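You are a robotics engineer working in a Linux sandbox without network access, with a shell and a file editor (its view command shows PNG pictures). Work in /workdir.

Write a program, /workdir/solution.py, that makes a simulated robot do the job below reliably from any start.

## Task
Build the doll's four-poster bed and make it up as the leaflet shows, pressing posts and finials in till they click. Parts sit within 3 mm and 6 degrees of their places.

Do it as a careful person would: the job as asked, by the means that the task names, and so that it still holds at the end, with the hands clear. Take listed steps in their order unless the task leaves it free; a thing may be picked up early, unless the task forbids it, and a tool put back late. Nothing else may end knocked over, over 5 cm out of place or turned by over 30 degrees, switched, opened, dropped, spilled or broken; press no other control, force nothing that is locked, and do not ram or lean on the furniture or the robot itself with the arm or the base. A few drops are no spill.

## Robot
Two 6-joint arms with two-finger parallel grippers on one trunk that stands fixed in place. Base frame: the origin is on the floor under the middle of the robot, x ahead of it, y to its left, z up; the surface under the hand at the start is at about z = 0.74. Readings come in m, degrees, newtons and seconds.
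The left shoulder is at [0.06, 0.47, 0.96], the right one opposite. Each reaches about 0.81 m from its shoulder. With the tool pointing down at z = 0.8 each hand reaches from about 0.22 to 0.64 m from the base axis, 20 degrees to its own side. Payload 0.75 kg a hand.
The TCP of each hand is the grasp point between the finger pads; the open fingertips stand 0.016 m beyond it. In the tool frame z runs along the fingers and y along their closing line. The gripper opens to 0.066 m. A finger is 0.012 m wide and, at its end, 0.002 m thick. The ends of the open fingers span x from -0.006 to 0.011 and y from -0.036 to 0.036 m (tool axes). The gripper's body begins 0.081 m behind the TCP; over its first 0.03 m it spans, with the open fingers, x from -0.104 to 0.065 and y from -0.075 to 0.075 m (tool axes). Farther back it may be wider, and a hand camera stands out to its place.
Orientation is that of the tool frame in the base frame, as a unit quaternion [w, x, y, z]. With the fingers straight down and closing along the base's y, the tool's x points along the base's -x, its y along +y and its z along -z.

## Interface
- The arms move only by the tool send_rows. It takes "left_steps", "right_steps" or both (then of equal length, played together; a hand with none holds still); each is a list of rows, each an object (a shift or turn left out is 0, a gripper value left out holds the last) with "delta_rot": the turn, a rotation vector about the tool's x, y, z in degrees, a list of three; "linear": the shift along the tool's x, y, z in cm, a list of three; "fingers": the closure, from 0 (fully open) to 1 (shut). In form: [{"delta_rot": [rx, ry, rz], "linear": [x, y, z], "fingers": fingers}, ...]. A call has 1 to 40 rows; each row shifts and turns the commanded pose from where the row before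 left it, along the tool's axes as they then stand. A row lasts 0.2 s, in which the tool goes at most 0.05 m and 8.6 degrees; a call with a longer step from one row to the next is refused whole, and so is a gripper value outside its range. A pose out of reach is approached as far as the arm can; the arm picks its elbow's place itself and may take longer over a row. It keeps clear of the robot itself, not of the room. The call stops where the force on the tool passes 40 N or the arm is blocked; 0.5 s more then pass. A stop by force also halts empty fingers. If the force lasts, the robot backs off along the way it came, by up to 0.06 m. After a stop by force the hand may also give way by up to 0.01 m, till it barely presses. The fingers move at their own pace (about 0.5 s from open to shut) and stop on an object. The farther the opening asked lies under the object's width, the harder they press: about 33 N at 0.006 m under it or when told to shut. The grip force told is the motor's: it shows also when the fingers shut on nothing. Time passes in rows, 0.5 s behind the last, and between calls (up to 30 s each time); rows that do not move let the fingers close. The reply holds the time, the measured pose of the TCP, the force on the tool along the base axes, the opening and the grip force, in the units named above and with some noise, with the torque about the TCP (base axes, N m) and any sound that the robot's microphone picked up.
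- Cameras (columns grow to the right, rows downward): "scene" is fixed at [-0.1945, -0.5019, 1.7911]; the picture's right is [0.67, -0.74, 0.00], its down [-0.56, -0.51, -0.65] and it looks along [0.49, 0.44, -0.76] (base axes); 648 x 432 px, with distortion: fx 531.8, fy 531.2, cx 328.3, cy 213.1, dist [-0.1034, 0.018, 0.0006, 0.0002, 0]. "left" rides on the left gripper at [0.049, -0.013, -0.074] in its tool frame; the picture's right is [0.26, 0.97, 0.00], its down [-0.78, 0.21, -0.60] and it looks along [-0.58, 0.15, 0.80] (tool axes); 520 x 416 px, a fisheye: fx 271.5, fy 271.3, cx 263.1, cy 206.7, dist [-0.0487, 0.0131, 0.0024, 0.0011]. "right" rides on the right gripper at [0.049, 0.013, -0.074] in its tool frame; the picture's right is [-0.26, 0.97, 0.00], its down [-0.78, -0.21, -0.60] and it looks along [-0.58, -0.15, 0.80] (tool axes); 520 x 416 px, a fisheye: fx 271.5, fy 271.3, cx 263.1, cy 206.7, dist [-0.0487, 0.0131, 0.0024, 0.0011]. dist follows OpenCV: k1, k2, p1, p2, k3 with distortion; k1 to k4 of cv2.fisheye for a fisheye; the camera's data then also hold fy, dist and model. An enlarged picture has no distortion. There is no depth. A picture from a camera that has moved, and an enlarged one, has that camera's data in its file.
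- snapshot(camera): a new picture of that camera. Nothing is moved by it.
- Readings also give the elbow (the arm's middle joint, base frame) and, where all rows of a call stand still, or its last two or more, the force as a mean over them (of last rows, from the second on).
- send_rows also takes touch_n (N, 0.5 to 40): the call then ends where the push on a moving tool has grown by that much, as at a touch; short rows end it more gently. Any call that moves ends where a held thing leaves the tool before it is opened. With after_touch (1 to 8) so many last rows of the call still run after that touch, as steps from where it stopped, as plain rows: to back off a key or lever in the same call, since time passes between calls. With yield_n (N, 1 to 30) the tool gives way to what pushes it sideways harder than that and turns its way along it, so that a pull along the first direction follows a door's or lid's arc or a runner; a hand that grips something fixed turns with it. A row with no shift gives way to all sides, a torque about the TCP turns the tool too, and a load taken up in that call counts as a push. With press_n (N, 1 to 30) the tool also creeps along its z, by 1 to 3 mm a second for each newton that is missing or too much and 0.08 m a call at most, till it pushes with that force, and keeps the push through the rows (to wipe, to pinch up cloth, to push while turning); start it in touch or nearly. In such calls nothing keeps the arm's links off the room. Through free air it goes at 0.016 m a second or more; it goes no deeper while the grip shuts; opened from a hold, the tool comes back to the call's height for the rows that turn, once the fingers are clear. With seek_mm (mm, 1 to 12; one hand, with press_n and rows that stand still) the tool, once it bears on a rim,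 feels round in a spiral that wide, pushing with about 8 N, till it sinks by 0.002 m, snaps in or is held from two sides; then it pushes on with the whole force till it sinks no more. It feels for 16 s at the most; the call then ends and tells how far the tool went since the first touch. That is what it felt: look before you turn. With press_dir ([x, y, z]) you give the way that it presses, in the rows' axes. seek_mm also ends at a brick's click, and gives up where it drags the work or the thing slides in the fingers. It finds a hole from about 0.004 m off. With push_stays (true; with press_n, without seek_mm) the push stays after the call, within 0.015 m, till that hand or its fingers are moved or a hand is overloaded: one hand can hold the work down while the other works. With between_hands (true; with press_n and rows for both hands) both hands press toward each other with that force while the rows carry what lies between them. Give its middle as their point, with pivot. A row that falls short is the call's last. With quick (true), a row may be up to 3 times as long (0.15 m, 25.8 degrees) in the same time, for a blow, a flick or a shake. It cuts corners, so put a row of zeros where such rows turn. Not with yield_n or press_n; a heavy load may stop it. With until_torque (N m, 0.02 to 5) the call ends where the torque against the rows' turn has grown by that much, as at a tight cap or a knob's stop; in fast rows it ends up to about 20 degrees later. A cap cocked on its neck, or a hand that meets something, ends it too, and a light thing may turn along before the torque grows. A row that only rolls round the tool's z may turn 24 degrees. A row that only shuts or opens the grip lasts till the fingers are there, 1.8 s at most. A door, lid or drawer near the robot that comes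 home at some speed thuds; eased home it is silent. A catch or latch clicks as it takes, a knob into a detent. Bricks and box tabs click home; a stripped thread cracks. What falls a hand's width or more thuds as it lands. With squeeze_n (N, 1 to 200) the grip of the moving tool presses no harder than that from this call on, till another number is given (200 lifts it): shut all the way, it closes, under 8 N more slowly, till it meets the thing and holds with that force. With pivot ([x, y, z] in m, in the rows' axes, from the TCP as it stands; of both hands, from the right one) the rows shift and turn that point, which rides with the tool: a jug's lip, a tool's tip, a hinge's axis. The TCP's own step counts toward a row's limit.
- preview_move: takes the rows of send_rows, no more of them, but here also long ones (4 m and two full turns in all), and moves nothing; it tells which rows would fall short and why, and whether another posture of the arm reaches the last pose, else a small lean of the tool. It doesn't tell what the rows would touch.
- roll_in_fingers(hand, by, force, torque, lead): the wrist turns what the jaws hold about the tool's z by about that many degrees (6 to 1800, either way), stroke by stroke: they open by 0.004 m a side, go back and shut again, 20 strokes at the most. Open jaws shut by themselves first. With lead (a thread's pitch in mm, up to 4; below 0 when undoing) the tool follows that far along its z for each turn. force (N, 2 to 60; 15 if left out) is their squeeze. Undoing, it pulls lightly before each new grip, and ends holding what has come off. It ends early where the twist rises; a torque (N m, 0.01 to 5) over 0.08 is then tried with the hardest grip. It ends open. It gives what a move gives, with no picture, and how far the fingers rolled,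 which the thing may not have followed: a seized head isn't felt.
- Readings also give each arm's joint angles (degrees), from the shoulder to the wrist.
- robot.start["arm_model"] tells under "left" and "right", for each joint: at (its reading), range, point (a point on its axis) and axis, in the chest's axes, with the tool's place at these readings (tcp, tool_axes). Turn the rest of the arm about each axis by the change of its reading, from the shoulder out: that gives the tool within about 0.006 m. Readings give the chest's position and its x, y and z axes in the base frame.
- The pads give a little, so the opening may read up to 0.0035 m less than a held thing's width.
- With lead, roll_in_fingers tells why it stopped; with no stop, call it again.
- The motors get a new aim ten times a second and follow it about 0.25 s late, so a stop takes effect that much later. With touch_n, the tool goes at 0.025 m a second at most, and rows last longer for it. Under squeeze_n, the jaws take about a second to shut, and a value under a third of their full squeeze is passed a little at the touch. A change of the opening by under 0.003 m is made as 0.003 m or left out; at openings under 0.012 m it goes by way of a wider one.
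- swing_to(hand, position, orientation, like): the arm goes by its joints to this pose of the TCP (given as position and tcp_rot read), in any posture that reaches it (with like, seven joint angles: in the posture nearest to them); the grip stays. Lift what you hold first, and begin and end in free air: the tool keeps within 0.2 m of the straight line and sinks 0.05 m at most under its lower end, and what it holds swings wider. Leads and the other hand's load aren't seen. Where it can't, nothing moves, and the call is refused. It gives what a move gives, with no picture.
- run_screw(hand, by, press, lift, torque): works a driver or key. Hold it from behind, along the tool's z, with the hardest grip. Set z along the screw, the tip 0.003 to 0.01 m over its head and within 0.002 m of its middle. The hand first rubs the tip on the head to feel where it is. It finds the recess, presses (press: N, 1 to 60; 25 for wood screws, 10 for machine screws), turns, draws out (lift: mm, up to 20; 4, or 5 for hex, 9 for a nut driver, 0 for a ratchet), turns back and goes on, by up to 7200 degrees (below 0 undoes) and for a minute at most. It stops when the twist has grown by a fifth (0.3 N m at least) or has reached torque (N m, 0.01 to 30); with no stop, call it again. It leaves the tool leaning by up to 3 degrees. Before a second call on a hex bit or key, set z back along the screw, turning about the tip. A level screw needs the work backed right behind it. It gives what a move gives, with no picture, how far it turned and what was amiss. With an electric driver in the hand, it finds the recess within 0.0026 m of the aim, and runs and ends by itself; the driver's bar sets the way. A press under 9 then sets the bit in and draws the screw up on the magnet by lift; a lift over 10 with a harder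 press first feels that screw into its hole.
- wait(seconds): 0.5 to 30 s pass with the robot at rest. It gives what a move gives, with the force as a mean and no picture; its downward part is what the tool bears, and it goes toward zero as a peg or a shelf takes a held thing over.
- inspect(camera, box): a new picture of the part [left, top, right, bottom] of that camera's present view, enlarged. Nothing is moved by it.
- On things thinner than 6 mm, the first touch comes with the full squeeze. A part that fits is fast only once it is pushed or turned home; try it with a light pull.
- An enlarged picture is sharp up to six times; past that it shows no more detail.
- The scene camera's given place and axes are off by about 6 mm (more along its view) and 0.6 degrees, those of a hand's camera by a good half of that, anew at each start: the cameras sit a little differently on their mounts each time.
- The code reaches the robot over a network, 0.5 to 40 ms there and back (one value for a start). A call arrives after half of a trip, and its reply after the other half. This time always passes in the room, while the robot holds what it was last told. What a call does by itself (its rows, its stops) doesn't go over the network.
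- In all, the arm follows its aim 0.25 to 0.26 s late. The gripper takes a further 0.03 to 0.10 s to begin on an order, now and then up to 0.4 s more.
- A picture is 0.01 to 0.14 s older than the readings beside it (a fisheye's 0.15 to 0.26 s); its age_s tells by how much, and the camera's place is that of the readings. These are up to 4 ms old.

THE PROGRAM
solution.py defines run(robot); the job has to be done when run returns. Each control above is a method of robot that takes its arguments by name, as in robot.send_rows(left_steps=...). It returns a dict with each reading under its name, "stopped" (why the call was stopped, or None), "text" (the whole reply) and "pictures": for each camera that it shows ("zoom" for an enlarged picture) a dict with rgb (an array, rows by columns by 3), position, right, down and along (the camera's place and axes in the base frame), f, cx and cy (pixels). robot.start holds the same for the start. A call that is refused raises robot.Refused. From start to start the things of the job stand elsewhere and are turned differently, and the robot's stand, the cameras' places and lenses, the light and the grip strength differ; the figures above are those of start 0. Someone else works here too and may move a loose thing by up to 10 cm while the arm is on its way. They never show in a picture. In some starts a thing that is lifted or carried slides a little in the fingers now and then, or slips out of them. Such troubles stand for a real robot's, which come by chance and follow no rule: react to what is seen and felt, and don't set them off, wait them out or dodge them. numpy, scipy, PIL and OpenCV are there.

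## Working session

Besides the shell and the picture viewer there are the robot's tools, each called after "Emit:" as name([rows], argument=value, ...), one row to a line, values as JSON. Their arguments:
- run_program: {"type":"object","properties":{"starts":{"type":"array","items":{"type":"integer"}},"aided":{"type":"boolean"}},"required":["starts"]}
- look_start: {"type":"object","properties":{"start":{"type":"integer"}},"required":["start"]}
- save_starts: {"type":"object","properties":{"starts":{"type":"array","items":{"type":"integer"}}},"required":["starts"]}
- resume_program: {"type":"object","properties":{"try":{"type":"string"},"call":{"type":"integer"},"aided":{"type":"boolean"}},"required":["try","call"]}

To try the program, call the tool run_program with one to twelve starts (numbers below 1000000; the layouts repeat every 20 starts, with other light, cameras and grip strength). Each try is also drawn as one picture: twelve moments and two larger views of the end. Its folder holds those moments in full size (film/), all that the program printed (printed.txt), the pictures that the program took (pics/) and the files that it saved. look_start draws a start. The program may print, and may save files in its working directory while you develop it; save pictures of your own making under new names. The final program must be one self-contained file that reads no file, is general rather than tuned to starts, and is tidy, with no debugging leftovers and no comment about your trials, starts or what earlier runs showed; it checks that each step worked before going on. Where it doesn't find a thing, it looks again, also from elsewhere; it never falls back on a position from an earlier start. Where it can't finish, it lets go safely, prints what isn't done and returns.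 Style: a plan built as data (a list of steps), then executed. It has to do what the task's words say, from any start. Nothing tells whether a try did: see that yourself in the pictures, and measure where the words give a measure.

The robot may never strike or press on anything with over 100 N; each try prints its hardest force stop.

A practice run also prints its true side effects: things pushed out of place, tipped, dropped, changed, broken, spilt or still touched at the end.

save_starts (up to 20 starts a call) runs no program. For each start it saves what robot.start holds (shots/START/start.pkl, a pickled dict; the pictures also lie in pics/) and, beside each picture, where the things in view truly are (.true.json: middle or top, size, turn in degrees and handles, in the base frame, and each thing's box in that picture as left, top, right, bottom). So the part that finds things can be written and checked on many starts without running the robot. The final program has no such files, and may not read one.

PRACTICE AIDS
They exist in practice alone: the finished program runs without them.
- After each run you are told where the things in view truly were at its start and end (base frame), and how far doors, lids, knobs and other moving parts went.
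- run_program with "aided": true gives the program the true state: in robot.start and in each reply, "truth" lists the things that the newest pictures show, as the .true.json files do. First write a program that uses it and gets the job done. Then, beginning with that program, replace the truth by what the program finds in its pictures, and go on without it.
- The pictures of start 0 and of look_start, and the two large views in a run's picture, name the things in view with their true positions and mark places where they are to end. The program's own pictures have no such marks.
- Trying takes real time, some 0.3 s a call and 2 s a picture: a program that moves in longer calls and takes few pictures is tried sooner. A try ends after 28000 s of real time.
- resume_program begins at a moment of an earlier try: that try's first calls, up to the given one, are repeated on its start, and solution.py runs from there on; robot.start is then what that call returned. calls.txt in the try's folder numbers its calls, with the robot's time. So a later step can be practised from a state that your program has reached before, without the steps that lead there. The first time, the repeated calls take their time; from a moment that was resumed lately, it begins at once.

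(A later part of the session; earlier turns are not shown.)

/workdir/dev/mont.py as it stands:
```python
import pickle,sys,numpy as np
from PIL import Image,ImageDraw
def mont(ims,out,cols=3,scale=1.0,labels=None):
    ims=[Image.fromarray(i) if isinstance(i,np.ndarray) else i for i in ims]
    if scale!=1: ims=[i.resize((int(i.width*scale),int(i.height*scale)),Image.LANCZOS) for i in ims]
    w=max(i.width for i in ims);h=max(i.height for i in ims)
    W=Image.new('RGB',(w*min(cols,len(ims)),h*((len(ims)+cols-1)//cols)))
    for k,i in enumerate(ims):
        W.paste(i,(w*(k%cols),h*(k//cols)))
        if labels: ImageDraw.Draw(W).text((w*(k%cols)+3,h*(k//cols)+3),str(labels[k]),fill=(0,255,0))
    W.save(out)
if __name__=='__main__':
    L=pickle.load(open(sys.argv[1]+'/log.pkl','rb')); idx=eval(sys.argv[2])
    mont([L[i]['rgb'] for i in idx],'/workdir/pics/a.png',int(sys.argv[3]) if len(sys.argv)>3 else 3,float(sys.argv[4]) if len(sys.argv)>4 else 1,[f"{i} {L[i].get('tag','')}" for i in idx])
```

```bash
cd /workdir; cat src/h_room.py src/i_plan.py
```

```text
# ---------------------------------------------------------------- the two arms among the things
PARKED = np.radians([0, -25, 115, 0, 80, 0])
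SURE = 0.85
UPPER_PICTURE, FINGER_PICTURE = (90, 0, 430, 250), (120, 90, 400, 330)


def travelled(hand, path):
    """How far the hand has gone at each point of a path of joint angles; turning counts too."""
    poses = np.array([tool_pose(hand, q) for q in path])
    steps = norm(np.diff(poses[:, :3, 3], axis=0)) + 0.09 * norm(np.diff(poses[:, :3, :3], axis=0).reshape(-1, 9))
    return np.r_[0, np.cumsum(steps)]


def paced(hand, corners, pace):
    """Joint angles along a path, each with its distance from the start and the end; pace gives the step from these."""
    fine = np.concatenate([np.linspace(a, b, 12) for a, b in zip(corners, corners[1:])])
    along, at, stops = travelled(hand, fine), 0, []
    while at < along[-1]:
        at = min(at + pace(at, along[-1] - at), along[-1])
        stops.append((np.array([np.interp(at, along, joint) for joint in fine.T]), at, along[-1] - at))
    return stops


def raised(hand, q, height):
    """Joint angles that hold the hand higher, and a little nearer to the shoulder."""
    T = tool_pose(hand, q)
    lifted = joints_for(hand, shifted(T, height * (Z - 0.2 * unit(T[:3, 3] - SHOULDERS[hand]))))
    if slack(lifted) > 0 and np.abs(lifted - q).max() < 0.8:
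        return lifted
    return np.clip(q + height * np.array([0, -2.3, 1, 0, 1, 0]), *LIMITS.T)


class Room:
    def __init__(self, robot):
        self.robot, self.parts = robot, []
        self.board, self.surround = Body(board_solids()), Body(surround_solids())
        self.ground = Obstacles([Body(self.board.solids[:2] + self.surround.solids[:1])])
        self.arms = [Arm(robot, hand) for hand in HANDS]
        self.arms[0].other, self.arms[1].other = self.arms[::-1]

    def things(self, *without):
        """All that stands or lies about."""
        return [self.board, self.surround, *(part for part in self.parts if not part.parent and part not in without)]

    def obstacles(self, part):
        """All that rises from the ground, but for this part."""
        return Obstacles([Body(self.board.solids[2:] + self.surround.solids[2:]), *self.things(part)[2:]])

    def bodies(self):
        return [self.board, self.surround, *self.parts, *self.arms[0].bodies, *self.arms[1].bodies]

    # ------------------------------------------------ moving
    def route(self, arm, goal):
        """Corners of a way to the goal that keeps clear of everything, the more so the farther from its ends."""
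        tests = [(Obstacles(self.things()), 16 * MM), (Obstacles(arm.other.figure(arm.other.q)), 35 * MM)]
        ends = [[obstacles.clearance(arm.figure(q), most) - 1.5 * MM for q in (arm.q, goal)] for obstacles, most in tests]
        if ends[1][1] < 15 * MM:
            return None
        heights = sorted(itertools.product((0, 0.04, 0.08, 0.14, 0.22), repeat=2), key=sum)
        for (share, growth), (up, down) in itertools.product([(1, 0.15), (0.6, 0.04)], heights):
            corners = [arm.q, raised(arm.hand, arm.q, up), raised(arm.hand, goal, down), goal]
            stops = paced(arm.hand, corners, lambda gone, left: np.clip(0.5 * min(gone, left), 6 * MM, 22 * MM))
            if all(obstacles.clear(figure, share * min(most, first + growth * gone, last + growth * left))
                   for q, gone, left in sorted(stops, key=lambda stop: min(stop[1:])) for figure in [arm.figure(q)]
                   for (obstacles, most), (first, last) in zip(tests, ends)):
                return corners
        return None

    def travel(self, arm, goal, then=()):
        """Take an arm to these joint angles; the other makes room for that, and for the postures that follow."""
        other = Obstacles(arm.other.figure(arm.other.q))
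        corners = self.route(arm, goal) if all(other.clear(arm.figure(q), 25 * MM) for q in then) else None
        if corners is None and np.abs(arm.other.q - PARKED).max() > 0.1:
            self.drive(arm.other, self.route(arm.other, PARKED))
            corners = self.route(arm, goal)
        if corners is None:
            self.drive(arm, self.route(arm, PARKED))
            corners = self.route(arm, goal)
        self.drive(arm, corners)

    def drive(self, arm, corners):
        if corners is None:
            raise Trouble(f"the {arm.hand} arm has no free way")
        stops = paced(arm.hand, corners, lambda gone, left: np.clip(0.5 * min(gone + 0.01, left), 8 * MM, 46 * MM))
        arm.follow([q for q, _, _ in stops] or corners[-1:])

    def vantage(self, arm, point, distance, steep, marks=(), across=None, bearing=None):
        """Joint angles from which the arm's camera sees a point over its fingers, about so many degrees downward.

        The marks should not be hidden; the sight should cross the direction `across`, and head along `bearing`.
        """
        sight = arm.camera.local[:3, :3] @ turn(X, 22) @ Z
        level = unit(np.cross(sight, X))
        to_tool = np.c_[sight, level, np.cross(sight, level)].T
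        options = np.array(list(itertools.product(range(-180, 180, 15), steep + np.array([0, -10, 10, -20, -32]),
                                                  (0, -30, 30, -60, 60), distance * np.array([1, 1.2, 1.5]))))
        looks = Rotation.from_euler("ZYX", options[:, :3], degrees=True).as_matrix()
        eyes = point - options[:, 3:] * looks[:, :, 0]
        poses = np.tile(np.eye(4), (len(options), 1, 1))
        poses[:, :3, :3] = looks @ to_tool
        poses[:, :3, 3] = eyes - poses[:, :3, :3] @ arm.camera.local[:3, 3]
        q = arm.offsets.rough_joints(poses)
        cost = np.abs(options[:, 1] - steep) / 25 + 2 * (options[:, 3] / distance - 1) + 0.15 * norm(q - arm.q)
        cost += 0.15 * np.abs(q[:, 3]) + 0.1 * np.abs(q[:, 5])
        if across is not None:
            cost += 2.5 * (unit(looks[:, :, 0] * [1, 1, 0]) @ unit(across)) ** 2
        if bearing is not None:
            cost += 1 - looks[:, :, 0] @ bearing
        usable = np.flatnonzero((slack(q) > 5) & (options[:, 1] > 12))
        hiders = [body for body in self.bodies() if not body.rides_on(arm.tool)]
        things, other = Obstacles(self.things()), Obstacles(arm.other.figure(arm.other.q))
        best, hidden = (np.inf, None), {}
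        for i in usable[np.argsort(cost[usable])]:
            if cost[i] >= best[0]:
                break
            key = tuple(eyes[i].round(4))
            if len(marks) and key not in hidden:
                hidden[key] = (cast(hiders, eyes[i], unit(marks - eyes[i]))[0] < norm(marks - eyes[i]) - 12 * MM).mean()
            total = cost[i] + 5 * hidden.get(key, 0)
            if total < best[0]:
                joints = arm.offsets.joints(poses[i])
                figure = arm.figure(joints)
                if slack(joints) > 2 and things.clear(figure, 25 * MM) and other.clear(figure, 35 * MM):
                    best = total, joints
        return best[1]

    # ------------------------------------------------ looking
    def take(self, arm, view):
        """Find the mat's tone in a new picture."""
        view.balance(self.bodies(), arm.mat_tone)
        if view.mat is None:
            raise Trouble(f"the {arm.hand} camera does not see the board")
        return view

    def locate(self, views, parts=(), reaches=CLOSELY):
        """Refine the poses of these parts, and of the arms whose cameras took the views; gives the counts of edges."""
        arms = [arm for arm in self.arms if any(view.camera is arm.camera for view in views) or arm.held in parts]
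        fitted = [self.board, *(part for part in self.parts if part.placed), *parts]
        if len(arms) > 1:
            fitted += [tip for arm in arms for tip in arm.tips]
        unknowns = {**{arm.tool: arm.doubt() for arm in arms}, **{part: part.doubt for part in parts}}
        doubts, counts = fit(views, self.bodies(), fitted, unknowns, reaches)
        for arm in arms:
            arm.learn(doubts[arm.tool])
        for part in parts:
            part.doubt = doubts[part]
        return counts

    def look(self, arms, points, parts=(), reaches=CLOSELY):
        """Take a close-up of these points from each of the arms, and refine what it shows; gives the parts' merits."""
        arms[0].call(self.robot.wait, seconds=0.5)
        views = [arm.close_up(points) for arm in arms]
        counts = self.locate([self.take(arm, view) for arm, view in zip(arms, views)], parts, reaches)
        return [merit(views, self.bodies(), part, counts) for part in parts]

    def view_of(self, arm, point, distance, steep, **wishes):
        """Go and take a wide picture of a point, and find from it where the arm stands."""
        goal = self.vantage(arm, point, distance, steep, **wishes)
        if goal is None:
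            self.travel(arm.other, PARKED)
            goal = self.vantage(arm, point, distance, steep, **wishes)
        if goal is None:
            raise Trouble(f"the {arm.hand} camera cannot be brought to look there")
        self.travel(arm, goal)
        view = self.take(arm, arm.picture(UPPER_PICTURE))
        self.locate([view], reaches=ROUGHLY[1:])
        return view

    def arm_for(self, point):
        return min(self.arms, key=lambda arm: norm(apply(arm.offsets.base, SHOULDERS[arm.hand]) - point))

    def scan(self, point, kinds, half=0.17, distance=0.3, **wishes):
        """Look round a point for parts of these kinds; each replaces the known one that it is, or the least sure one."""
        view = self.view_of(self.arm_for(point), point, distance, 75, **wishes)
        unsure = [part for part in self.parts if part.merit < SURE and part.kind in kinds]
        bodies = [body for body in self.bodies() if body not in unsure]
        overhead = Overhead(view, bodies, point, half)
        for kind in kinds:
            wanted = [part for part in unsure if part.kind == kind]
            for found in detect(view, overhead, bodies, kind, len(wanted)) if wanted else ():
                part = min(wanted, key=lambda part: (norm(part.centre - found.centre) > 12 * MM, part.merit))
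                if found.merit > part.merit:
                    part.local, part.doubt, part.merit = found.local, found.doubt, found.merit
                    wanted.remove(part)
                if found.merit > 0.45:
                    overhead.blank(found)

    def find_board(self, arm):
        """Look for the bed on its plate, and set the arm's idea of the board by it."""
        bed = [solid for solid in self.board.solids if np.abs(solid.points[:, 1]).max() < 0.11]
        for x, y in [(0.55, 0), (0.55, 0.15 * arm.side), (0.42, 0)]:
            arm.offsets.base = frame([-x, -y, -0.75])
            arm.update()
            self.travel(arm, self.vantage(arm, np.zeros(3), 0.38, 70))
            view = arm.picture()
            view.balance([self.board])
            if view.mat is None:
                continue
            arm.mat_tone = view.mat
            overhead = Overhead(view, [self.surround, *arm.bodies], np.zeros(3), 0.27)
            overhead.ground[:] = "mat"
            (score, pose), = overhead.search(bed, np.eye(4), range(-18, 19, 4), 1)
            arm.offsets.base = inv(pose) @ arm.offsets.base
            arm.update()
            hits, total = fit([view], self.bodies(), [self.board], {arm.tool: arm.doubt()}, ROUGHLY)[1][self.board]
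            if hits > max(100, 0.35 * total):
                return view
        raise Trouble("the board is not to be seen")

    def calibrate(self, arm):
        """Learn how the camera sits on the hand, from the fingers at two openings, and where the hand is."""
        view = self.find_board(arm)
        seen, doubt = arm.camera.pose, spread(5, 0.35)
        for opening in (FULL_OPENING, 0.012):
            arm.grip(opening)
            fingers = self.take(arm, arm.picture(FINGER_PICTURE))
            doubt = fit([fingers], arm.bodies, arm.tips, {arm.camera: doubt}, ROUGHLY)[0][arm.camera] + spread(0.2, 0.01)
        arm.tool.local = seen @ inv(arm.camera.local)
        arm.learn(spread(1.5, 0.25))
        arm.grip(FULL_OPENING)


# ---------------------------------------------------------------- choosing grips and postures
Grips = collections.namedtuple("Grips", "poses widths costs")


def pinches(anchors, closing, width, tilts, depth=None, floor=None, leans=(0,), cost=0.0):
    """Grips at these points of a part (mm), closing along that axis and tilted from straight down about it.

    The fingertips reach `depth` past the point, or down to the height `floor`.
    """
    for anchor, tilt, lean, flip in itertools.product(anchors, tilts, leans, SIDES):
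        R = turn(closing, tilt) @ np.c_[np.cross(flip * closing, -Z), flip * closing, -Z] @ turn(X, lean)
        drop = 5 * abs(R[2, 0]) + width / 2 * abs(R[2, 1])
        past = depth if floor is None else min((anchor[2] - floor - drop) / -R[2, 2], 10)
        yield frame((anchor + past * R[:, 2]) * MM - R @ TIP, R), width * MM, cost + abs(lean) / 6 + abs(tilt) / 300


def grip_choices(kind):
    flat, steep = range(-50, 51, 10), range(-75, 76, 15)
    if kind == "trundle":
        for a in SIDES:
            yield from pinches([(x, 47.75 * a, 11) for x in (-5, 8, 20)], Y, 2.9, flat, floor=4)
        yield from pinches([(-37.3, 0, 9.3)], Y, 10, flat, floor=2)
    elif kind in PANEL_HOLDERS:
        top = SHAPES[kind][0].points[:, 2].max() / MM
        yield from pinches([(0, 0, top - 9)], X, 4, steep, depth=5)
        yield from pinches([(0, y, top - 12) for y in (-14, 14)], X, 4, steep, depth=4, cost=0.3)
        yield from pinches([(0, 0, top - 12)], Y, 53.6, range(-90, 91, 15), depth=1, cost=1.5)
    elif kind == "mattress":
        for y in (0, -15, 15, -30, 30):
            yield from pinches([(0, y, 12)], X, 56, flat, floor=7, leans=(0, -5, 5), cost=abs(y) / 40)
    elif kind == "quilt":
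        for y in (0, -12, 12, -24, 24):
            yield from pinches([(0, y, 4.5)], X, 56, flat, floor=0.8, cost=abs(y) / 40)
    elif kind == "pillow":
        yield from pinches([(0, 0, 6)], X, 44, flat, floor=1.2, leans=(0, -5, 5))
        yield from pinches([(0, 0, 6)], Y, 26, flat, floor=1.2, leans=(0, -8, 8))
    elif kind == "canopy":
        yield from pinches([(x, 0, 10) for x in (-12, 0, 12)], Y, 5.8, range(-60, 61, 10), floor=2)
        for a in SIDES:
            yield from pinches([(36 * a, y, 10) for y in (-45, -20, 20, 45)], X, 3.8, flat, floor=2, cost=0.8)
            yield from pinches([(x, 68 * a, 10) for x in (-10, 10)], Y, 3.8, flat, floor=2, cost=1.2)
    elif kind == "post":
        for depth, cost in ((8, 0), (3, 0.6)):
            yield from pinches([(0, 0, z) for z in (88, 74)], Y, 10, range(-50, -101, -10), depth, cost=cost)
    else:
        for depth in (5, 3.5, 2, 1):
            yield from pinches([(0, 0, 17.5)], Y, 11.8, range(-20, -101, -10), depth, cost=(5 - depth) / 4)


@functools.cache
def grips_for(kind):
    return Grips(*map(np.array, zip(*grip_choices(kind))))


@functools.cache
def grip_fits(kind, number):
    """Whether the hand keeps off the part itself, but for the pads."""
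    grips, part = grips_for(kind), Obstacles([Body(SHAPES[kind])])
    figure = hand_figure("left", grips.poses[number], grips.widths[number] + 4 * MM)
    return part.clear(figure[:2], 0.6 * MM) and part.clear(figure[2:], 5 * MM)


def alike(kind, pose):
    """The poses that a part cannot be told from, as far as they matter for gripping it."""
    if kind in ("post", "finial"):
        if abs(pose[2, 2]) > 0.9:
            spins = range(0, 360, 15)
        else:
            spins = np.degrees(np.arctan2(-pose[2, 1], -pose[2, 0])) + np.array([0, -12, 12])
    else:
        spins = [0] if kind == "trundle" else [0, 180]
    return [pose @ frame(R=turn(Z, spin)) for spin in spins]


def posture_cost(q):
    """How awkward these joint angles are; infinite where they leave no room for corrections."""
    room = np.degrees(np.minimum(q - LIMITS[:, 0], LIMITS[:, 1] - q))
    cost = (np.maximum(1 - room / 22, 0) ** 2).sum(-1) * 2.5 + 0.15 * np.abs(q[..., 3]) + 0.04 * np.abs(q[..., 5])
    return np.where(slack(q) > 4, cost, np.inf)


class Stations:
    """The hand's poses for each pose of a part and each grip, with their costs; these are checked only on demand."""

    def __init__(self, room, arm, part, poses, costs, grips):
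        self.arm, self.poses, self.widths = arm, np.array(poses), grips.widths
        self.tools = self.poses[:, None] @ grips.poses
        q = arm.offsets.rough_joints(self.tools) - arm.offsets.joint_errors(arm.q)
        self.cost = np.reshape(costs, (-1, 1)) + posture_cost(q) + np.maximum(-self.tools[..., 2, 0] - 0.2, 0)
        palm = np.concatenate([solid.points for solid in palm_solids(arm.hand)])
        self.cost[(self.tools[..., 2, :3] @ palm.T).min(-1) + self.tools[..., 2, 3] < TABLE_Z * MM] = np.inf
        self.checked = np.zeros(self.cost.shape, bool)
        self.ground, self.others = room.ground, room.obstacles(part)

    def check(self, i, n):
        self.checked[i, n] = True
        self.cost[i, n] += crowding(self.arm, self.tools[i, n], self.widths[n], self.ground, self.others)


def spaced(width):
    """How far to open for a part of this width."""
    return min(width + 11 * MM, FULL_OPENING)


def crowding(arm, T, width, ground, others):
    """A cost for how near the open hand comes to things at this pose, and on its ways there and away."""
    figure = hand_figure(arm.hand, T, spaced(width))
    if not (ground.clear(figure[:2], 0.2 * MM) and ground.clear(figure[2:], 4 * MM)):
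        return np.inf
    least = 6 * MM
    for shift in (0 * Z, -0.018 * T[:3, 2], -STAND_OFF * T[:3, 2], 0.025 * Z):
        q = arm.offsets.joints(shifted(T, shift))
        figure = hand_figure(arm.hand, shifted(T, shift), spaced(width))
        least = others.clearance(figure[:2], least, 0.5 * MM)
        if least < 0.5 * MM or slack(q) < 1:
            return np.inf
        least = others.clearance(figure[2:] + arm.limbs(q), least + 3 * MM, 3.5 * MM) - 3 * MM
    return np.inf if least < 0.5 * MM else 1.2 * (1 - least / (6 * MM)) ** 2


STAND_OFF = 35 * MM
Transfer = collections.namedtuple("Transfer", "cost arm width start take goal leave")


def cheapest(part, pairs, grips, limit):
    """The best way to carry a part between the stations of one of these pairs, if it costs under the limit."""
    usable = grips.costs.copy()
    for _ in range(1500):
        totals = np.array([usable + a.cost.min(0) + b.cost.min(0) for a, b in pairs])
        k, n = np.unravel_index(totals.argmin(), totals.shape)
        if not totals[k, n] < limit:
            break
        (a, b), (i, j) = pairs[k], (stations.cost[:, n].argmin() for stations in pairs[k])
        if not grip_fits(part.kind, n):
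            usable[n] = np.inf
        elif not b.checked[j, n]:
            b.check(j, n)
        elif not a.checked[i, n]:
            a.check(i, n)
        else:
            return Transfer(totals[k, n], a.arm, grips.widths[n], a.poses[i], a.tools[i, n], b.poses[j], b.tools[j, n])
    return None


def transfer(room, part, starts, goals, limit=np.inf):
    """The best way to carry a part from one of these (pose, cost) to one of those."""
    grips = grips_for(part.kind)
    pairs = [[Stations(room, arm, part, *zip(*ends), grips) for ends in (starts, goals)] for arm in room.arms]
    return cheapest(part, pairs, grips, limit)


def lay_bys(room, part):
    """Poses on the bare mat, clear of everything, where a part can be put down to take it anew."""
    rest, others, found = KINDS[part.kind].rests[0], room.obstacles(part), []
    for x, y in itertools.product(np.arange(-0.12, 0.13, 0.04), np.arange(-0.32, 0.33, 0.04)):
        for yaw in range(0, 360, 30):
            pose = frame([x, y, 0], turn(Z, yaw)) @ shifted(rest, -apply(rest, part.middle) * [1, 1, 0])
            corners = apply(pose, part.corners)
            low, high = corners.min(0), corners.max(0)
            apart = (np.abs(others.centres - (low + high) / 2) - others.halves - (high - low) / 2)[:, :2].max(1).min()
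            if apart > 10 * MM and (np.abs(corners[:, :2]) < BOARD_HALF - 15 * MM).all():
                found.append((pose, max(1 - apart / (30 * MM), 0)))
    return found


def cheapest_each(room, part, poses, others):
    """For each of many poses, roughly what it costs to carry a part between there and one of the others."""
    grips = grips_for(part.kind)
    return np.min([(Stations(room, arm, part, poses, np.zeros(len(poses)), grips).cost + grips.costs
                    + Stations(room, arm, part, *zip(*others), grips).cost.min(0)).min(1) for arm in room.arms], 0)


def plan(room, part, goals):
    """How to take a part: for one of the goals (pose, cost), or else for a lay-by from which it gets there."""
    starts = [(pose, 0) for pose in alike(part.kind, part.pose)]
    direct = transfer(room, part, starts, goals)
    if direct and direct.cost < 4:
        return direct, True
    poses, costs = map(np.array, zip(*lay_bys(room, part)))
    costs = costs + cheapest_each(room, part, poses, starts)
    for _ in range(8):
        onward = transfer(room, part, list(zip(poses, costs)), goals, direct.cost if direct else np.inf)
        if onward is None:
            break
        first = transfer(room, part, starts, [(onward.start, 0)])
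        if first:
            return first, False
        costs[norm((poses - onward.start).reshape(len(poses), -1)) < 0.07] = np.inf
    if direct is None:
        raise Trouble(f"no grip brings the {part.kind} to its place")
    return direct, True
```

```bash
cd /workdir; cat src/j_work.py dev/rec.py dev/x3.py dev/fits.py dev/plantest.py
```

```text
# ---------------------------------------------------------------- taking and leaving parts
AWAY = frame([0, 0, -1])
TILES = [np.array([x, y * side, 0]) for side in (1, -1) for x, y in [(0.09, 0.12), (-0.1, 0.1), (-0.1, 0.32), (0.09, 0.32)]]
LOOSE = ("trundle", "canopy", "quilt", "mattress", "pillow", "finial")
SQUEEZE = {"mattress": 6, "quilt": 6, "pillow": 6}


def on_board(x, y, z, yaw=0):
    return frame(np.array([x, y, z]) * MM, turn(Z, yaw))


class Hands(Room):
    def start(self):
        for arm in self.arms:
            arm.offsets.base = frame([-0.5, 0, -0.75])
            arm.update()
            arm.take_command()
            arm.follow([PARKED])
        self.parts = [Part("post", on_board(x, y, 0)) for x, y in POST_HOLDERS]
        self.parts += [Part(kind, on_board(x, y, 0)) for kind, (x, y) in PANEL_HOLDERS.items()]
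        for part in self.parts:
            part.merit = 1
        self.parts += [Part(kind, AWAY) for kind in LOOSE + ("finial",) * 3]
        for arm in self.arms:
            self.calibrate(arm)
            for tile in TILES:
                if tile[1] * arm.side > 0:
                    self.scan(tile, LOOSE)
            self.travel(arm, PARKED)

    def examine(self, part):
        """Look at a part that lies or stands free, from two sides, and find just how it lies."""
        arm, centre, views = self.arm_for(part.centre), part.centre, []
        marks = apply(part.pose, part.corners[::len(part.corners) // 12 + 1])
        for _ in range(2):
            across = (centre - views[0].origin) * [1, 1, 0] * 2 if views else None
            self.view_of(arm, centre, 0.16 + 0.7 * norm(marks - centre).max(), 48, marks=marks, across=across)
            views.append(self.take(arm, arm.close_up(marks, 25)).held_still())
        starts = [(part.pose, (3, 3, 1), 3, 1)]
        if centre[2] < 12 * MM:
            starts += ways_to_lie(part, levelled(part), views[0].origin)[-4:]
        best_fit(views, self.things(), part, starts, (2, 1.2, 0.6, 0.3))
        part.doubt = part.doubt + part.unsure(0.7, 0.5)

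    def take_up(self, part, way):
        arm, grip = way.arm, inv(way.start) @ way.take
        part.local = way.start
        arm.grip(spaced(way.width))
        self.travel(arm, arm.offsets.joints(way.take @ frame(-STAND_OFF * Z)), [arm.offsets.joints(way.take)])
        for back in (14 * MM, 0):
            pads = apply(part.pose @ grip, PADS)
            seen, = self.look([arm], pads + 0.03 * np.r_[np.eye(3), -np.eye(3)], [part])
            note("seen", seen, part)
            arm.move(part.pose @ grip @ frame(-back * Z))
        miss = arm.settle(part.pose @ grip, TIP, 0.02, 1.0 * MM, tries=3)
        arm.grip(0, SQUEEZE.get(part.kind, 200))
        note("gripped", miss, arm.opening, way.width)
        if not -5 * MM < arm.opening - way.width < 3 * MM:
            raise Trouble(f"the {part.kind} is not in the fingers")
        part.local, part.parent, arm.held = inv(arm.pose) @ part.pose, arm.tool, part
        part.local = shifted(part.local, -apply(part.local @ grip, PADS)[1] * Y)
        arm.move(shifted(arm.pose, 25 * MM * Z), free=False)
        self.look_in_hand(arm)

    def look_in_hand(self, arm):
        part = arm.held
        part.doubt = part.unsure((1.5, 0.4, 1.5), (3, 6, 1.5))
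        seen, = self.look([arm], apply(part.pose, part.corners), [part], ROUGHLY[1:])
        note("in hand", seen, part)
        return seen

    def hover(self, arm, pose, then):
        """Carry the held part to this pose, on its way to that one."""
        tool = inv(arm.held.local)
        self.travel(arm, arm.offsets.joints(pose @ tool), [arm.offsets.joints(then @ tool)])

    def watch(self, arm, marks, across=None):
        """Bring the other arm's camera to see these points from another side."""
        centre = marks.mean(0)
        across = (centre - arm.camera.pose[:3, 3]) * [1, 1, 0] if across is None else across
        self.view_of(arm.other, centre, 0.16 + 0.7 * norm(marks - centre).max(), 35, marks=marks, across=across)

    def align(self, arm, pose, marks, size, within):
        """Hold the part's origin at this pose, as both cameras see it; a turn counts as the shift at this size."""
        part, weights = arm.held, np.array([1, 1, 0.4, size, size, size])
        for _ in range(4):
            arm.settle(pose @ inv(part.local), part.local[:3, 3], size, 0.7 * within)
            part.doubt = part.doubt + part.unsure(0.3, 0.5)
            seen, = self.look(self.arms if arm is self.arms[0] else self.arms[::-1], marks, [part])
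            off = gap(part.pose, pose)
            note("align", seen, fmt(off), part)
            if norm(weights * off) < within:
                return

    def let_go(self, arm, width):
        part = arm.held
        part.local, part.parent, arm.held = part.pose, None, None
        arm.grip(min(width + 7 * MM, FULL_OPENING))
        arm.move(arm.pose @ frame(-STAND_OFF * Z), free=False)
        part.doubt = part.unsure(2, 3)


def levelled(part):
    """The part's pose, laid as it would rest on the mat."""
    rest = KINDS[part.kind].rests[0]
    axis = 0 if abs(rest[2, 2]) > 0.5 else 2
    yaw = np.degrees(np.arctan2(part.pose[1, axis], part.pose[0, axis]))
    return frame(part.centre * [1, 1, 0], turn(Z, yaw)) @ shifted(rest, -apply(rest, part.middle) * [1, 1, 0])
# dev only: records every call and reply
import pickle,time
np.set_printoptions(precision=2,suppress=True,linewidth=200)
class Recorder:
    def __init__(s,robot):
        s.robot=robot; s.start=robot.start; s.Refused=robot.Refused; s.f=open('calls.pkl','wb'); s.n=0; s.truth=robot.start.get('truth'); s.time=0; s.last=robot.start
        pickle.dump(('start',{},robot.start),s.f)
    def __getattr__(s,name):
        def call(**k):
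            try: r=getattr(s.robot,name)(**k)
            except s.Refused as e: pickle.dump((name,k,str(e)),s.f); s.f.flush(); print('REFUSED',name,e); raise
            s.n+=1; pickle.dump((name,k,r),s.f); s.f.flush()
            if r.get('truth'): s.truth=r['truth']
            if 'time' in r: s.time=r['time']; s.last=r
            extra=[l for l in r['text'].split('\n') if not l.startswith(('time','left_','right_','chest','left joints','right joints'))]
            if extra and name not in('snapshot','inspect'): print(f'  [{s.n} {s.time}]',' | '.join(extra)[:200])
            return r
        return call
def fmt(g): return f'{(g[:3]*1e3).round(1)} {np.degrees(g[3:]).round(2)}'
KINDNAME={'linen trundle':'trundle','striped mattress':'mattress','patchwork quilt':'quilt','bed pillow':'pillow','canopy frame':'canopy','brass finial':'finial','bed post':'post','headboard':'headboard','footboard':'footboard'}
DEV={}
def vs_truth(part):
    tr=DEV['robot'].truth or []
    b=[t for t in tr if 'grey' in t['name']]
    if b: DEV['O']=np.array([*b[0]['centre'][:2],.749])
    L=[t for t in tr if KINDNAME.get(t['name'])==part.kind]; R=part.pose[:3,:3]
    s=f"{part.kind}@{(part.centre*1e3).round(1)} yaw{np.degrees(np.arctan2(R[1,0],R[0,0])):.1f} tilt{angle(R[:,2],Z):.1f}"
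    if L and 'O' in DEV:
        t=min(L,key=lambda t:norm(np.array(t['centre'])-DEV['O']-part.centre))
        s+=f" (true {((np.array(t['centre'])-DEV['O'])*1e3).round().astype(int)} {t['yaw']+90:.0f} {t['tilt']})"
    return s
def note(*a):
    print(f"[{DEV['robot'].n+DEV.get('n0',0)} {DEV['robot'].time:.0f}]",*(vs_truth(x) if isinstance(x,Part) else (f'{x*1e3:.1f}mm' if abs(x)<.07 else f'{x:.2f}') if isinstance(x,float) else x for x in a),flush=True)
def dump(R,tag,**extra):
    n=DEV['robot'].n+DEV.get('n0',0)
    D=dict(n=n,extra=extra,tag=tag,key=[DEV['robot'].last[h+'_position'] for h in HANDS],t=DEV['robot'].time,O=DEV.get('O'),arms=[dict(o=dict(a.offsets.__dict__),l=dict(a.lead.__dict__),cam=a.camera.local,tone=a.mat_tone,aim=a.aim,held=R.parts.index(a.held) if a.held else None) for a in R.arms],
      parts=[{k:v for k,v in p.__dict__.items() if k not in('parent','solids','corners','middle')} for p in R.parts],start=DEV['start'])
    pickle.dump(D,open(f'state_{tag}.pkl','wb')); print('DUMP',tag,'call',n,flush=True)
def begin(robot,cls,state=None):
    robot=DEV['robot']=Recorder(robot); DEV['start']=robot.start
    import glob
    if robot.start['time']==0: return cls(robot)
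    key=[robot.start[h+'_position'] for h in HANDS]
    if not state:
        L=[(norm(np.ravel(pickle.load(open(f,'rb')).get('key',9))-np.ravel(key))+abs(pickle.load(open(f,'rb')).get('t',-9)-robot.start['time']),f) for f in sorted(glob.glob('/workdir/runs/*/state_*.pkl'))[-200:]]
        state=min(L)[1]; print('resuming',state,round(min(L)[0],3))
    D=pickle.load(open(state,'rb')); now=robot.start; DEV['start']=robot.start=D['start']; DEV['n0']=D['n']; DEV['tag']=D.get('tag'); DEV['extra']=D.get('extra')
    if D['O'] is not None: DEV['O']=D['O']
    R=cls(robot); R.parts=[Part(d['kind']) for d in D['parts']]
    for p,d in zip(R.parts,D['parts']): p.__dict__.update(d)
    for a,d in zip(R.arms,D['arms']):
        a.offsets.__dict__.update(d['o']); a.lead.__dict__.update(d['l']); a.camera.local=d['cam']; a.mat_tone=d['tone']; a.aim=d['aim']
        if d['held'] is not None: a.held=R.parts[d['held']]; a.held.parent=a.tool
    R.arms[0].call(robot.wait,seconds=.5)
    return R
def sketch(views,bodies,fitted):
    if 'robot' not in DEV or not DEV.get('draw',True): return
    ims=[]
    for v in views:
        im=v.rgb.astype(np.uint8).copy(); P,u,n,m,o=outline(v,bodies,fitted,7)
        if len(P):
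            off,s=find_edges(v,u,n,m,4)
            for j,x in enumerate(u): cv2.circle(im,tuple((x*16).astype(int)),14,(0,255,0) if abs(off[j])<1.6 and s[j]>.12 else (255,0,255),-1,cv2.LINE_AA,4)
        ims.append(cv2.resize(im,(520,520)))
    cv2.imwrite(f"fit_{DEV['robot'].n+DEV.get('n0',0):04d}.jpg",np.hstack(ims)[...,::-1])
_fit,_best_fit=fit,best_fit
def fit(views,bodies,fitted,unknowns,reaches):
    r=_fit(views,bodies,fitted,unknowns,reaches)
    if len(unknowns)>1: sketch(views,bodies,fitted)
    return r
def best_fit(views,bodies,part,starts,reaches):
    _best_fit(views,bodies,part,starts,reaches)
    if reaches!=(1.5,1,.6,.35): sketch(views,[b for b in bodies if b is not part]+[part],[part])
def force(a): return np.round(DEV['robot'].last[a.hand+'_ft_force'],1)
def goals(kind,G):
    L=[(g,0) for g in alike(kind,G)]
    if kind in('mattress','quilt','pillow'):
        e=apply(G,[-.028 if kind!='pillow' else -.022,0,0])
        L=[(frame(e+MM*Z,turn(Y,-t))@frame(-e)@g,t/10) for g,_ in L for t in(0,4,8,12,16,20)]
    return L
def fetch(R,p,G):
    for _ in range(3):
        R.examine(p); note('examined',float(p.merit),p)
        w,final=plan(R,p,goals(p.kind,G)); note('plan',w.arm.hand,float(w.cost),final,'tilt',round(angle(w.take[:3,2],-Z)),round(angle(w.leave[:3,2],-Z)))
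        R.take_up(p,w); a=w.arm
        if final: return w
        R.hover(a,shifted(w.goal,15*MM*Z),w.goal); R.look([a],apply(p.pose,p.corners),[p])
        a.move(shifted(w.goal,-1*MM*Z)@inv(p.local),free=False); R.let_go(a,w.width)
def to(a,pose,tag,step=4*MM):
    a.move(pose@inv(a.held.local),step,free=False); note(tag,fmt(gap(pose,a.held.pose)),force(a))
def run(robot):
    R=begin(robot,Hands)
    if not R.parts: R.start(); dump(R,'survey')
    P={p.kind:p for p in R.parts}
    p=P['trundle']; G=on_board(63.4,0,17.6); w=fetch(R,p,G); a=w.arm; A=shifted(G,-72*MM*X)
    R.hover(a,shifted(A,12*MM*Z),G); note('hover',*R.look([a],np.r_[apply(p.pose,p.corners),apply(G,p.corners)],[p]),p)
    to(a,shifted(A,3*MM*Z),'low'); a.settle(shifted(A,2*MM*Z)@inv(p.local),p.local[:3,3],.05,1.2*MM,3)
    to(a,A,'down'); to(a,shifted(G,-35*MM*X),'half',6*MM); to(a,shifted(G,4*MM*X),'home',6*MM); a.relax(); R.let_go(a,w.width)
    note('trundle',*R.look([a],apply(p.pose,p.corners),[p]),p); p.placed=True; dump(R,'trundle')
    for kind,y in(('headboard',68),('footboard',-68)):
        p=P[kind]; G=on_board(75,y,49.2,90); w=fetch(R,p,G); a=w.arm; G=w.goal
        R.hover(a,shifted(G,14*MM*Z),G); marks=apply(G,np.array([[0,-30,0],[0,30,0],[0,-27,30],[0,27,30],[0,0,0]])*MM)
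        R.watch(a,marks); p.doubt=p.unsure((1.5,.4,1.5),(2,4,1.5)); note('hover',*R.look([a,a.other],marks,[p],ROUGHLY[2:]),p)
        to(a,shifted(G,3*MM*Z),'low'); R.align(a,shifted(G,2.5*MM*Z),marks,.027,.6*MM); dump(R,kind+'_aligned')
        to(a,shifted(G,-3*MM*Z),'enter',2*MM); note('look',*R.look([a,a.other],marks,[p]),p)
        if p.pose[2,3]>47.7*MM:
            d=a.pose[:3,:3].T@-Z
            r=a.call(R.robot.send_rows,**{a.hand+'_steps':[{},{}]},press_n=8,seek_mm=3,press_dir=d.tolist()); note('seek',fmt(gap(G,p.pose)),force(a)); a.take_command()
        else:
            to(a,shifted(G,-15*MM*Z),'seat',3*MM); a.relax()
        p.doubt=p.unsure(1,2); note('look',*R.look([a,a.other],marks,[p]),p)
        R.let_go(a,w.width); note(kind,*R.look([a,a.other],marks,[p]),p); p.placed=True; dump(R,kind)
import sys,glob,cv2,numpy as np
sys.path.insert(0,'/workdir/dev')
from mont import mont
run=sys.argv[1]; ims=[];lab=[]
for n in sys.argv[3:]:
    im=cv2.imread(f'/workdir/runs/{run}/fit_{int(n):04d}.jpg')[...,::-1]
    for k in range(im.shape[1]//520): ims.append(np.ascontiguousarray(im[:,520*k:520*k+520])); lab.append(n)
mont(ims,'/tmp/a.png',int(sys.argv[2]),min(1,1800/520/int(sys.argv[2])),lab)
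exec(open('/workdir/dev/env.py').read())
class Fake:
    def __init__(s,start): s.start=pickle.load(open(f'/workdir/shots/{start}/start.pkl','rb'))
def true_part(t,O):
    k=KIND[t['name']]; p=Part(k); c=np.array(t['centre'])-O
    R=turn(Z,t['yaw']+90)
    if k=='finial': R=turn(Z,t['yaw'])@turn(Y,90)
    p.local=frame(c-R@p.middle,R)
    if k!='finial' or c[2]>0.004: p.local[2,3]-=apply(p.local,p.corners)[:,2].min()
    else: p.local[2,3]-=apply(p.local,p.corners)[:,2].min()+.009
    return p
def room_for(start):
    R=Room(Fake(start)); tr,O=truth(start)
    for a in R.arms: a.offsets.base=frame(-O); a.q=PARKED; a.update()
    R.parts=[true_part(t,O) for t in tr if t['name'] in KIND]
    return R
def at(x,y,z,yaw=0): return frame(np.array([x,y,z])*MM,turn(Z,yaw))
def goals(kind,G):
    L=[(g,0) for g in alike(kind,G)]
    if kind in('mattress','quilt','pillow'):
        e=apply(G,[-.028 if kind!='pillow' else -.022,0,0])
        L=[(frame(e+MM*Z,turn(Y,-t))@frame(-e)@g,t/10) for g,_ in L for t in(0,4,8,12,16,20)]
    return L
STEPS=[('trundle',at(-8,0,17.6)),('headboard',at(75,68,37,90)),('footboard',at(75,-68,37,90)),('mattress',at(75,0,40.5)),('pillow',at(75,44.3,57)),('quilt',at(75,-16.3,57))]+[('post',at(x,y,38.5)) for x,y in SOCKETS]+[('canopy',at(75,0,148))]+[('finial',at(x,y,157.8)) for x,y in SOCKETS]
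def test(start):
    R=room_for(start); s=f'{start}: '; T0=time.time()
    for kind,G in STEPS:
        ps=[p for p in R.parts if p.kind==kind and not p.placed]
        if not ps: s+=' ?'+kind[:3]; continue
        p=min(ps,key=lambda p:norm(p.centre-G[:3,3])); s+=' |'+kind[:3]
        try:
            for _ in range(3):
                t,final=plan(R,p,goals(kind,G)); p.local=t.goal
                s+=f' {t.arm.hand[0]}{t.cost:.1f}'+(f'^{angle(t.goal[:3,2],Z):.0f}' if final and angle(t.goal[:3,2],Z)>1 else '')
                if final: s+=f'({angle(t.leave[:3,2],-Z):.0f})'; break
        except Trouble as e: s+=' FAIL'
        p.local=G if kind!='trundle' else at(63.4,0,17.6); p.placed=True
    print(s,round(time.time()-T0),flush=True)
if __name__=='__main__':
    import multiprocessing as mp
    with mp.Pool(2) as P: P.map(test,[int(a) for a in sys.argv[1:]] or range(20),1)
```

```bash
cd /workdir; python3 dev/fits.py 024_start41 4 71 108 139 149 186 200; cat runs/024_start41/printed.txt | cut -c1-220; cat dev/env.py; ls runs/024_start41 | head -50
```

```text
resuming /workdir/runs/023_start41/state_survey.pkl 0.0
[43 94] examined 0.60 trundle@[-116.5   44.9    9.4] yaw94.2 tilt1.0 (true [-116   45    9] 94 0)
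[43 94] plan right 2.12 True tilt 31 30
[48 109] seen 0.54 trundle@[-116.5   44.9    9.5] yaw94.3 tilt1.1 (true [-116   45    9] 94 0)
[51 112] seen 0.54 trundle@[-116.5   44.9    9.6] yaw94.4 tilt1.1 (true [-116   45    9] 94 0)
[54 115] gripped 0.7mm 7.7mm 10.0mm
[57 118] in hand 0.44 trundle@[-118.5   44.6   32.8] yaw95.0 tilt1.0 (true [-118   44   32] 95 0)
[61 132] hover 0.43 trundle@[-8.8 -1.9 39.1] yaw-0.1 tilt0.3 (true [-9 -2 38] 0 1)
[62 134] low [0.7 2.5 1.5] [ 0.51 -0.11  0.12] [-0.3 -1.6  0.2]
[64 136] down [0.  1.2 0.9] [ 0.26 -0.03  0.08] [-1.5 -4.3  0.1]
[65 138] half [-2.6  3.1  0.6] [0.45 0.01 0.19] [-2.7 -3.3  0.3]
[66 140] home [-2.   3.   1.6] [0.63 0.02 0.14] [-3. -5.  1.]
[71 146] trundle 0.85 trundle@[64.7  3.6 28. ] yaw-0.1 tilt0.6 (true [66  3 27] 0 0)
DUMP trundle call 71
[77 159] examined 0.85 headboard@[-110.2  185.1   29.1] yaw0.1 tilt0.1 (true [-110  185   28] 0 0)
[77 159] plan left 0.24 True tilt 15 15
[82 174] seen 0.86 headboard@[-110.1  185.    29.1] yaw-0.0 tilt0.2 (true [-110  185   28] 0 0)
[85 177] seen 0.79 headboard@[-110.1  185.    29.2] yaw-0.0 tilt0.2 (true [-110  185   28] 0 0)
[89 181] gripped 0.6mm 3.1mm 4.0mm
[92 183] in hand 0.89 headboard@[-110.8  185.5   53.7] yaw0.2 tilt1.2 (true [-110  185   52] 0 0)
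[98 200] hover 0.59 headboard@[73.1 68.7 86.1] yaw-90.0 tilt2.4 (true [74 70 86] -89 2)
[99 203] low [-0.8  0.  -1.2] [ 0.05  0.1  -0.05] [ 3.7 -2.8  1. ]
[108 209] align 0.48 [0.4 1.7 0.9] [ 0.48  0.67 -0.65] headboard@[74.3 66.5 78.8] yaw-89.4 tilt0.8 (true [75 68 78] -90 3)
[117 218] align 0.57 [-0.   1.3  1.2] [ 1.49  0.83 -0.25] headboard@[74.6 67.5 78.5] yaw-89.8 tilt1.7 (true [76 70 78] 270 2)
[126 226] align 0.72 [-0.3  1.8 -1.2] [ 2.01 -0.05 -0.08] headboard@[75.3 67.2 80.8] yaw-89.9 tilt2.0 (true [76 70 80] 269 2)
[135 234] align 0.63 [-0.1 -0.4  1.1] [ 0.62 -0.02 -0.22] headboard@[75.1 68.7 78.6] yaw-89.8 tilt0.6 (true [76 72 78] 270 0)
DUMP headboard_aligned call 135
[136 238] enter [ 1.3 -0.9  4.4] [-0.4  -0.6  -0.25] [-0.7  2.3  3.3]
[139 239] look 0.64 headboard@[75.9 67.3 78.5] yaw-90.2 tilt0.8 (true [77 70 78] 269 0)
  [104 257.9] the left tool went since the first touch: [-0.0003, 0.0002, -0.0048]
[140 258] seek [ 3.2 -1.4 -3.2] [ 0.05 -1.91  1.53] [-0.7  5.6  7.2]
[144 260] look 0.38 headboard@[77.1 66.4 74.2] yaw-87.5 tilt0.9 (true [77 70 76] -89 8)
[149 265] headboard 0.38 headboard@[76.3 65.7 73.2] yaw-88.9 tilt1.3 (true [79 69 71] -90 14)
DUMP headboard call 149
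[155 276] examined 0.83 footboard@[-111.  -186.1   17. ] yaw-0.2 tilt1.7 (true [-110 -185   17] 0 0)
[155 276] plan right 0.48 True tilt 30 30
[159 284] seen 0.84 footboard@[-110.4 -185.2   17.2] yaw-0.1 tilt1.4 (true [-110 -185   17] 0 0)
[162 286] seen 0.76 footboard@[-110.3 -185.3   17.3] yaw-0.1 tilt1.3 (true [-110 -185   17] 0 0)
[164 289] gripped 0.6mm 3.1mm 4.0mm
[167 292] in hand 0.82 footboard@[-109.  -183.6   42.8] yaw-0.4 tilt3.2 (true [-109 -184   42] 0 1)
[176 326] hover 0.80 footboard@[ 74.4 -73.5  77.5] yaw90.1 tilt2.7 (true [ 77 -71  77] 90 4)
[177 328] low [-1.1 -0.4 -1.1] [-0.25  0.05 -0.01] [ 4.   4.4 -1.7]
[186 335] align 0.71 [ 0.2  0.2 -0.2] [-0.46  0.61 -0.1 ] footboard@[ 74.6 -68.4  68.9] yaw90.1 tilt0.8 (true [ 77 -66  68] 90 1)
DUMP footboard_aligned call 186
[187 338] enter [0.  0.3 1.7] [ 0.26 -0.2  -0.3 ] [-3.  -2.   1.5]
[190 339] look 0.84 footboard@[ 75.3 -68.   64.9] yaw89.7 tilt0.3 (true [ 78 -65  64] 89 2)
  [155 358.7] the right tool went since the first touch: [0.0002, 0.0009, -0.0014]
[191 359] seek [  3.6   2.7 -11.2] [ 0.37 -1.42 -1.1 ] [-7.1 -8.2 10.3]
[195 360] look 0.79 footboard@[ 80.3 -67.4  55.5] yaw88.9 tilt1.6 (true [ 81 -63  55] 89 0)
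[200 366] footboard 0.77 footboard@[ 80.  -67.4  55.8] yaw89.2 tilt0.9 (true [ 81 -63  55] 89 0)
DUMP footboard call 200
import pickle,sys,json,glob,time,os
for f in sorted(glob.glob('/workdir/src/[a-z]_*.py')): exec(compile(open(f).read(),f,'exec'))
np.set_printoptions(precision=4,suppress=True,linewidth=200)
sys.path.insert(0,'/workdir/dev')
from mont import mont
def truth(start):
    T={}
    for c in ['scene','left','right']:
        for t in json.load(open(f'/workdir/shots/{start%20}/pics/000_{c}.true.json'))['things']: T[(t['name'],tuple(t['centre']))]=t
    tr=list(T.values()); b=[t for t in tr if 'grey' in t['name']][0]['centre']
    return tr,np.array([b[0],b[1],0.749])
def readpose(p,O=0): return frame(p['position']-O,Rotation.from_matrix(np.c_[p['right'],p['down'],p['along']]).as_matrix())
def draw(v,bodies,fitted,k=1.5,reach=3):
    im=cv2.resize(v.rgb.astype(np.uint8),None,fx=k,fy=k,interpolation=cv2.INTER_CUBIC)
    P,u,n,m,o=outline(v,bodies,fitted,4)
    if not len(P): return im
    off,s=find_edges(v,u,n,m,reach)
    for j,x in enumerate(u): cv2.circle(im,tuple(((x+0.5)*k*16-8).astype(int)),12,(0,255,0) if abs(off[j])<1.2 and s[j]>.12 else (255,0,255),-1,cv2.LINE_AA,4)
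    return im
def calls(run):
    f=open(f'/workdir/runs/{run}/calls.pkl' if '/' not in run else run+'/calls.pkl','rb'); L=[]
    while True:
        try: L.append(pickle.load(f))
        except EOFError: return L
def pics(run): return [(k,n,a,next(iter(r['pictures'].values()))) for k,(n,a,r) in enumerate(calls(run)) if n in('snapshot','inspect') and isinstance(r,dict)]
KIND={'linen trundle':'trundle','striped mattress':'mattress','patchwork quilt':'quilt','bed pillow':'pillow','canopy frame':'canopy','brass finial':'finial','bed post':'post','headboard':'headboard','footboard':'footboard'}
LYING=frame([0,0,.0059],turn(Y,90))
def middle_of(kind): P=np.concatenate([s.points for s in SHAPES[kind]]); return (P.min(0)+P.max(0))/2
def survey(run):
    out=[]
    for d in pickle.load(open(f'/workdir/runs/{run}/survey.pkl','rb')):
        v=View(dict(rgb=d['rgb'],f=d['f'][0],fy=d['f'][1],cx=d['c'][0],cy=d['c'][1]),Body(local=d['cam'])); v.rgb=d['rgb'].astype(np.float32); v.mat=d['mat']
        out.append((v,d['centre'],hand_figure(d['hand'],d['T'],.066)))
    return out
def examined(kind):
    out=[]
    for f in sorted(glob.glob('/workdir/runs/*/examined.pkl')):
        for k,pose,vs,txt in pickle.load(open(f,'rb')):
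            if k==kind:
                V=[]
                for d in vs:
                    v=View(dict(rgb=d['rgb'],f=d['f'][0],fy=d['f'][1],cx=d['c'][0],cy=d['c'][1]),Body(local=d['cam'])); v.rgb=d['rgb']; v.mat=d['mat']; V.append(v)
                out.append((pose,V,txt))
    return out
calls.pkl
calls.txt
film
film.png
fit_0043.jpg
fit_0048.jpg
fit_0051.jpg
fit_0057.jpg
fit_0061.jpg
fit_0071.jpg
fit_0077.jpg
fit_0082.jpg
fit_0085.jpg
fit_0092.jpg
fit_0098.jpg
fit_0108.jpg
fit_0117.jpg
fit_0126.jpg
fit_0135.jpg
fit_0139.jpg
fit_0144.jpg
fit_0149.jpg
fit_0155.jpg
fit_0159.jpg
fit_0162.jpg
fit_0167.jpg
fit_0176.jpg
fit_0186.jpg
fit_0190.jpg
fit_0195.jpg
fit_0200.jpg
pics
printed.txt
solution.py
state_footboard.pkl
state_footboard_aligned.pkl
state_headboard.pkl
state_headboard_aligned.pkl
state_trundle.pkl
```

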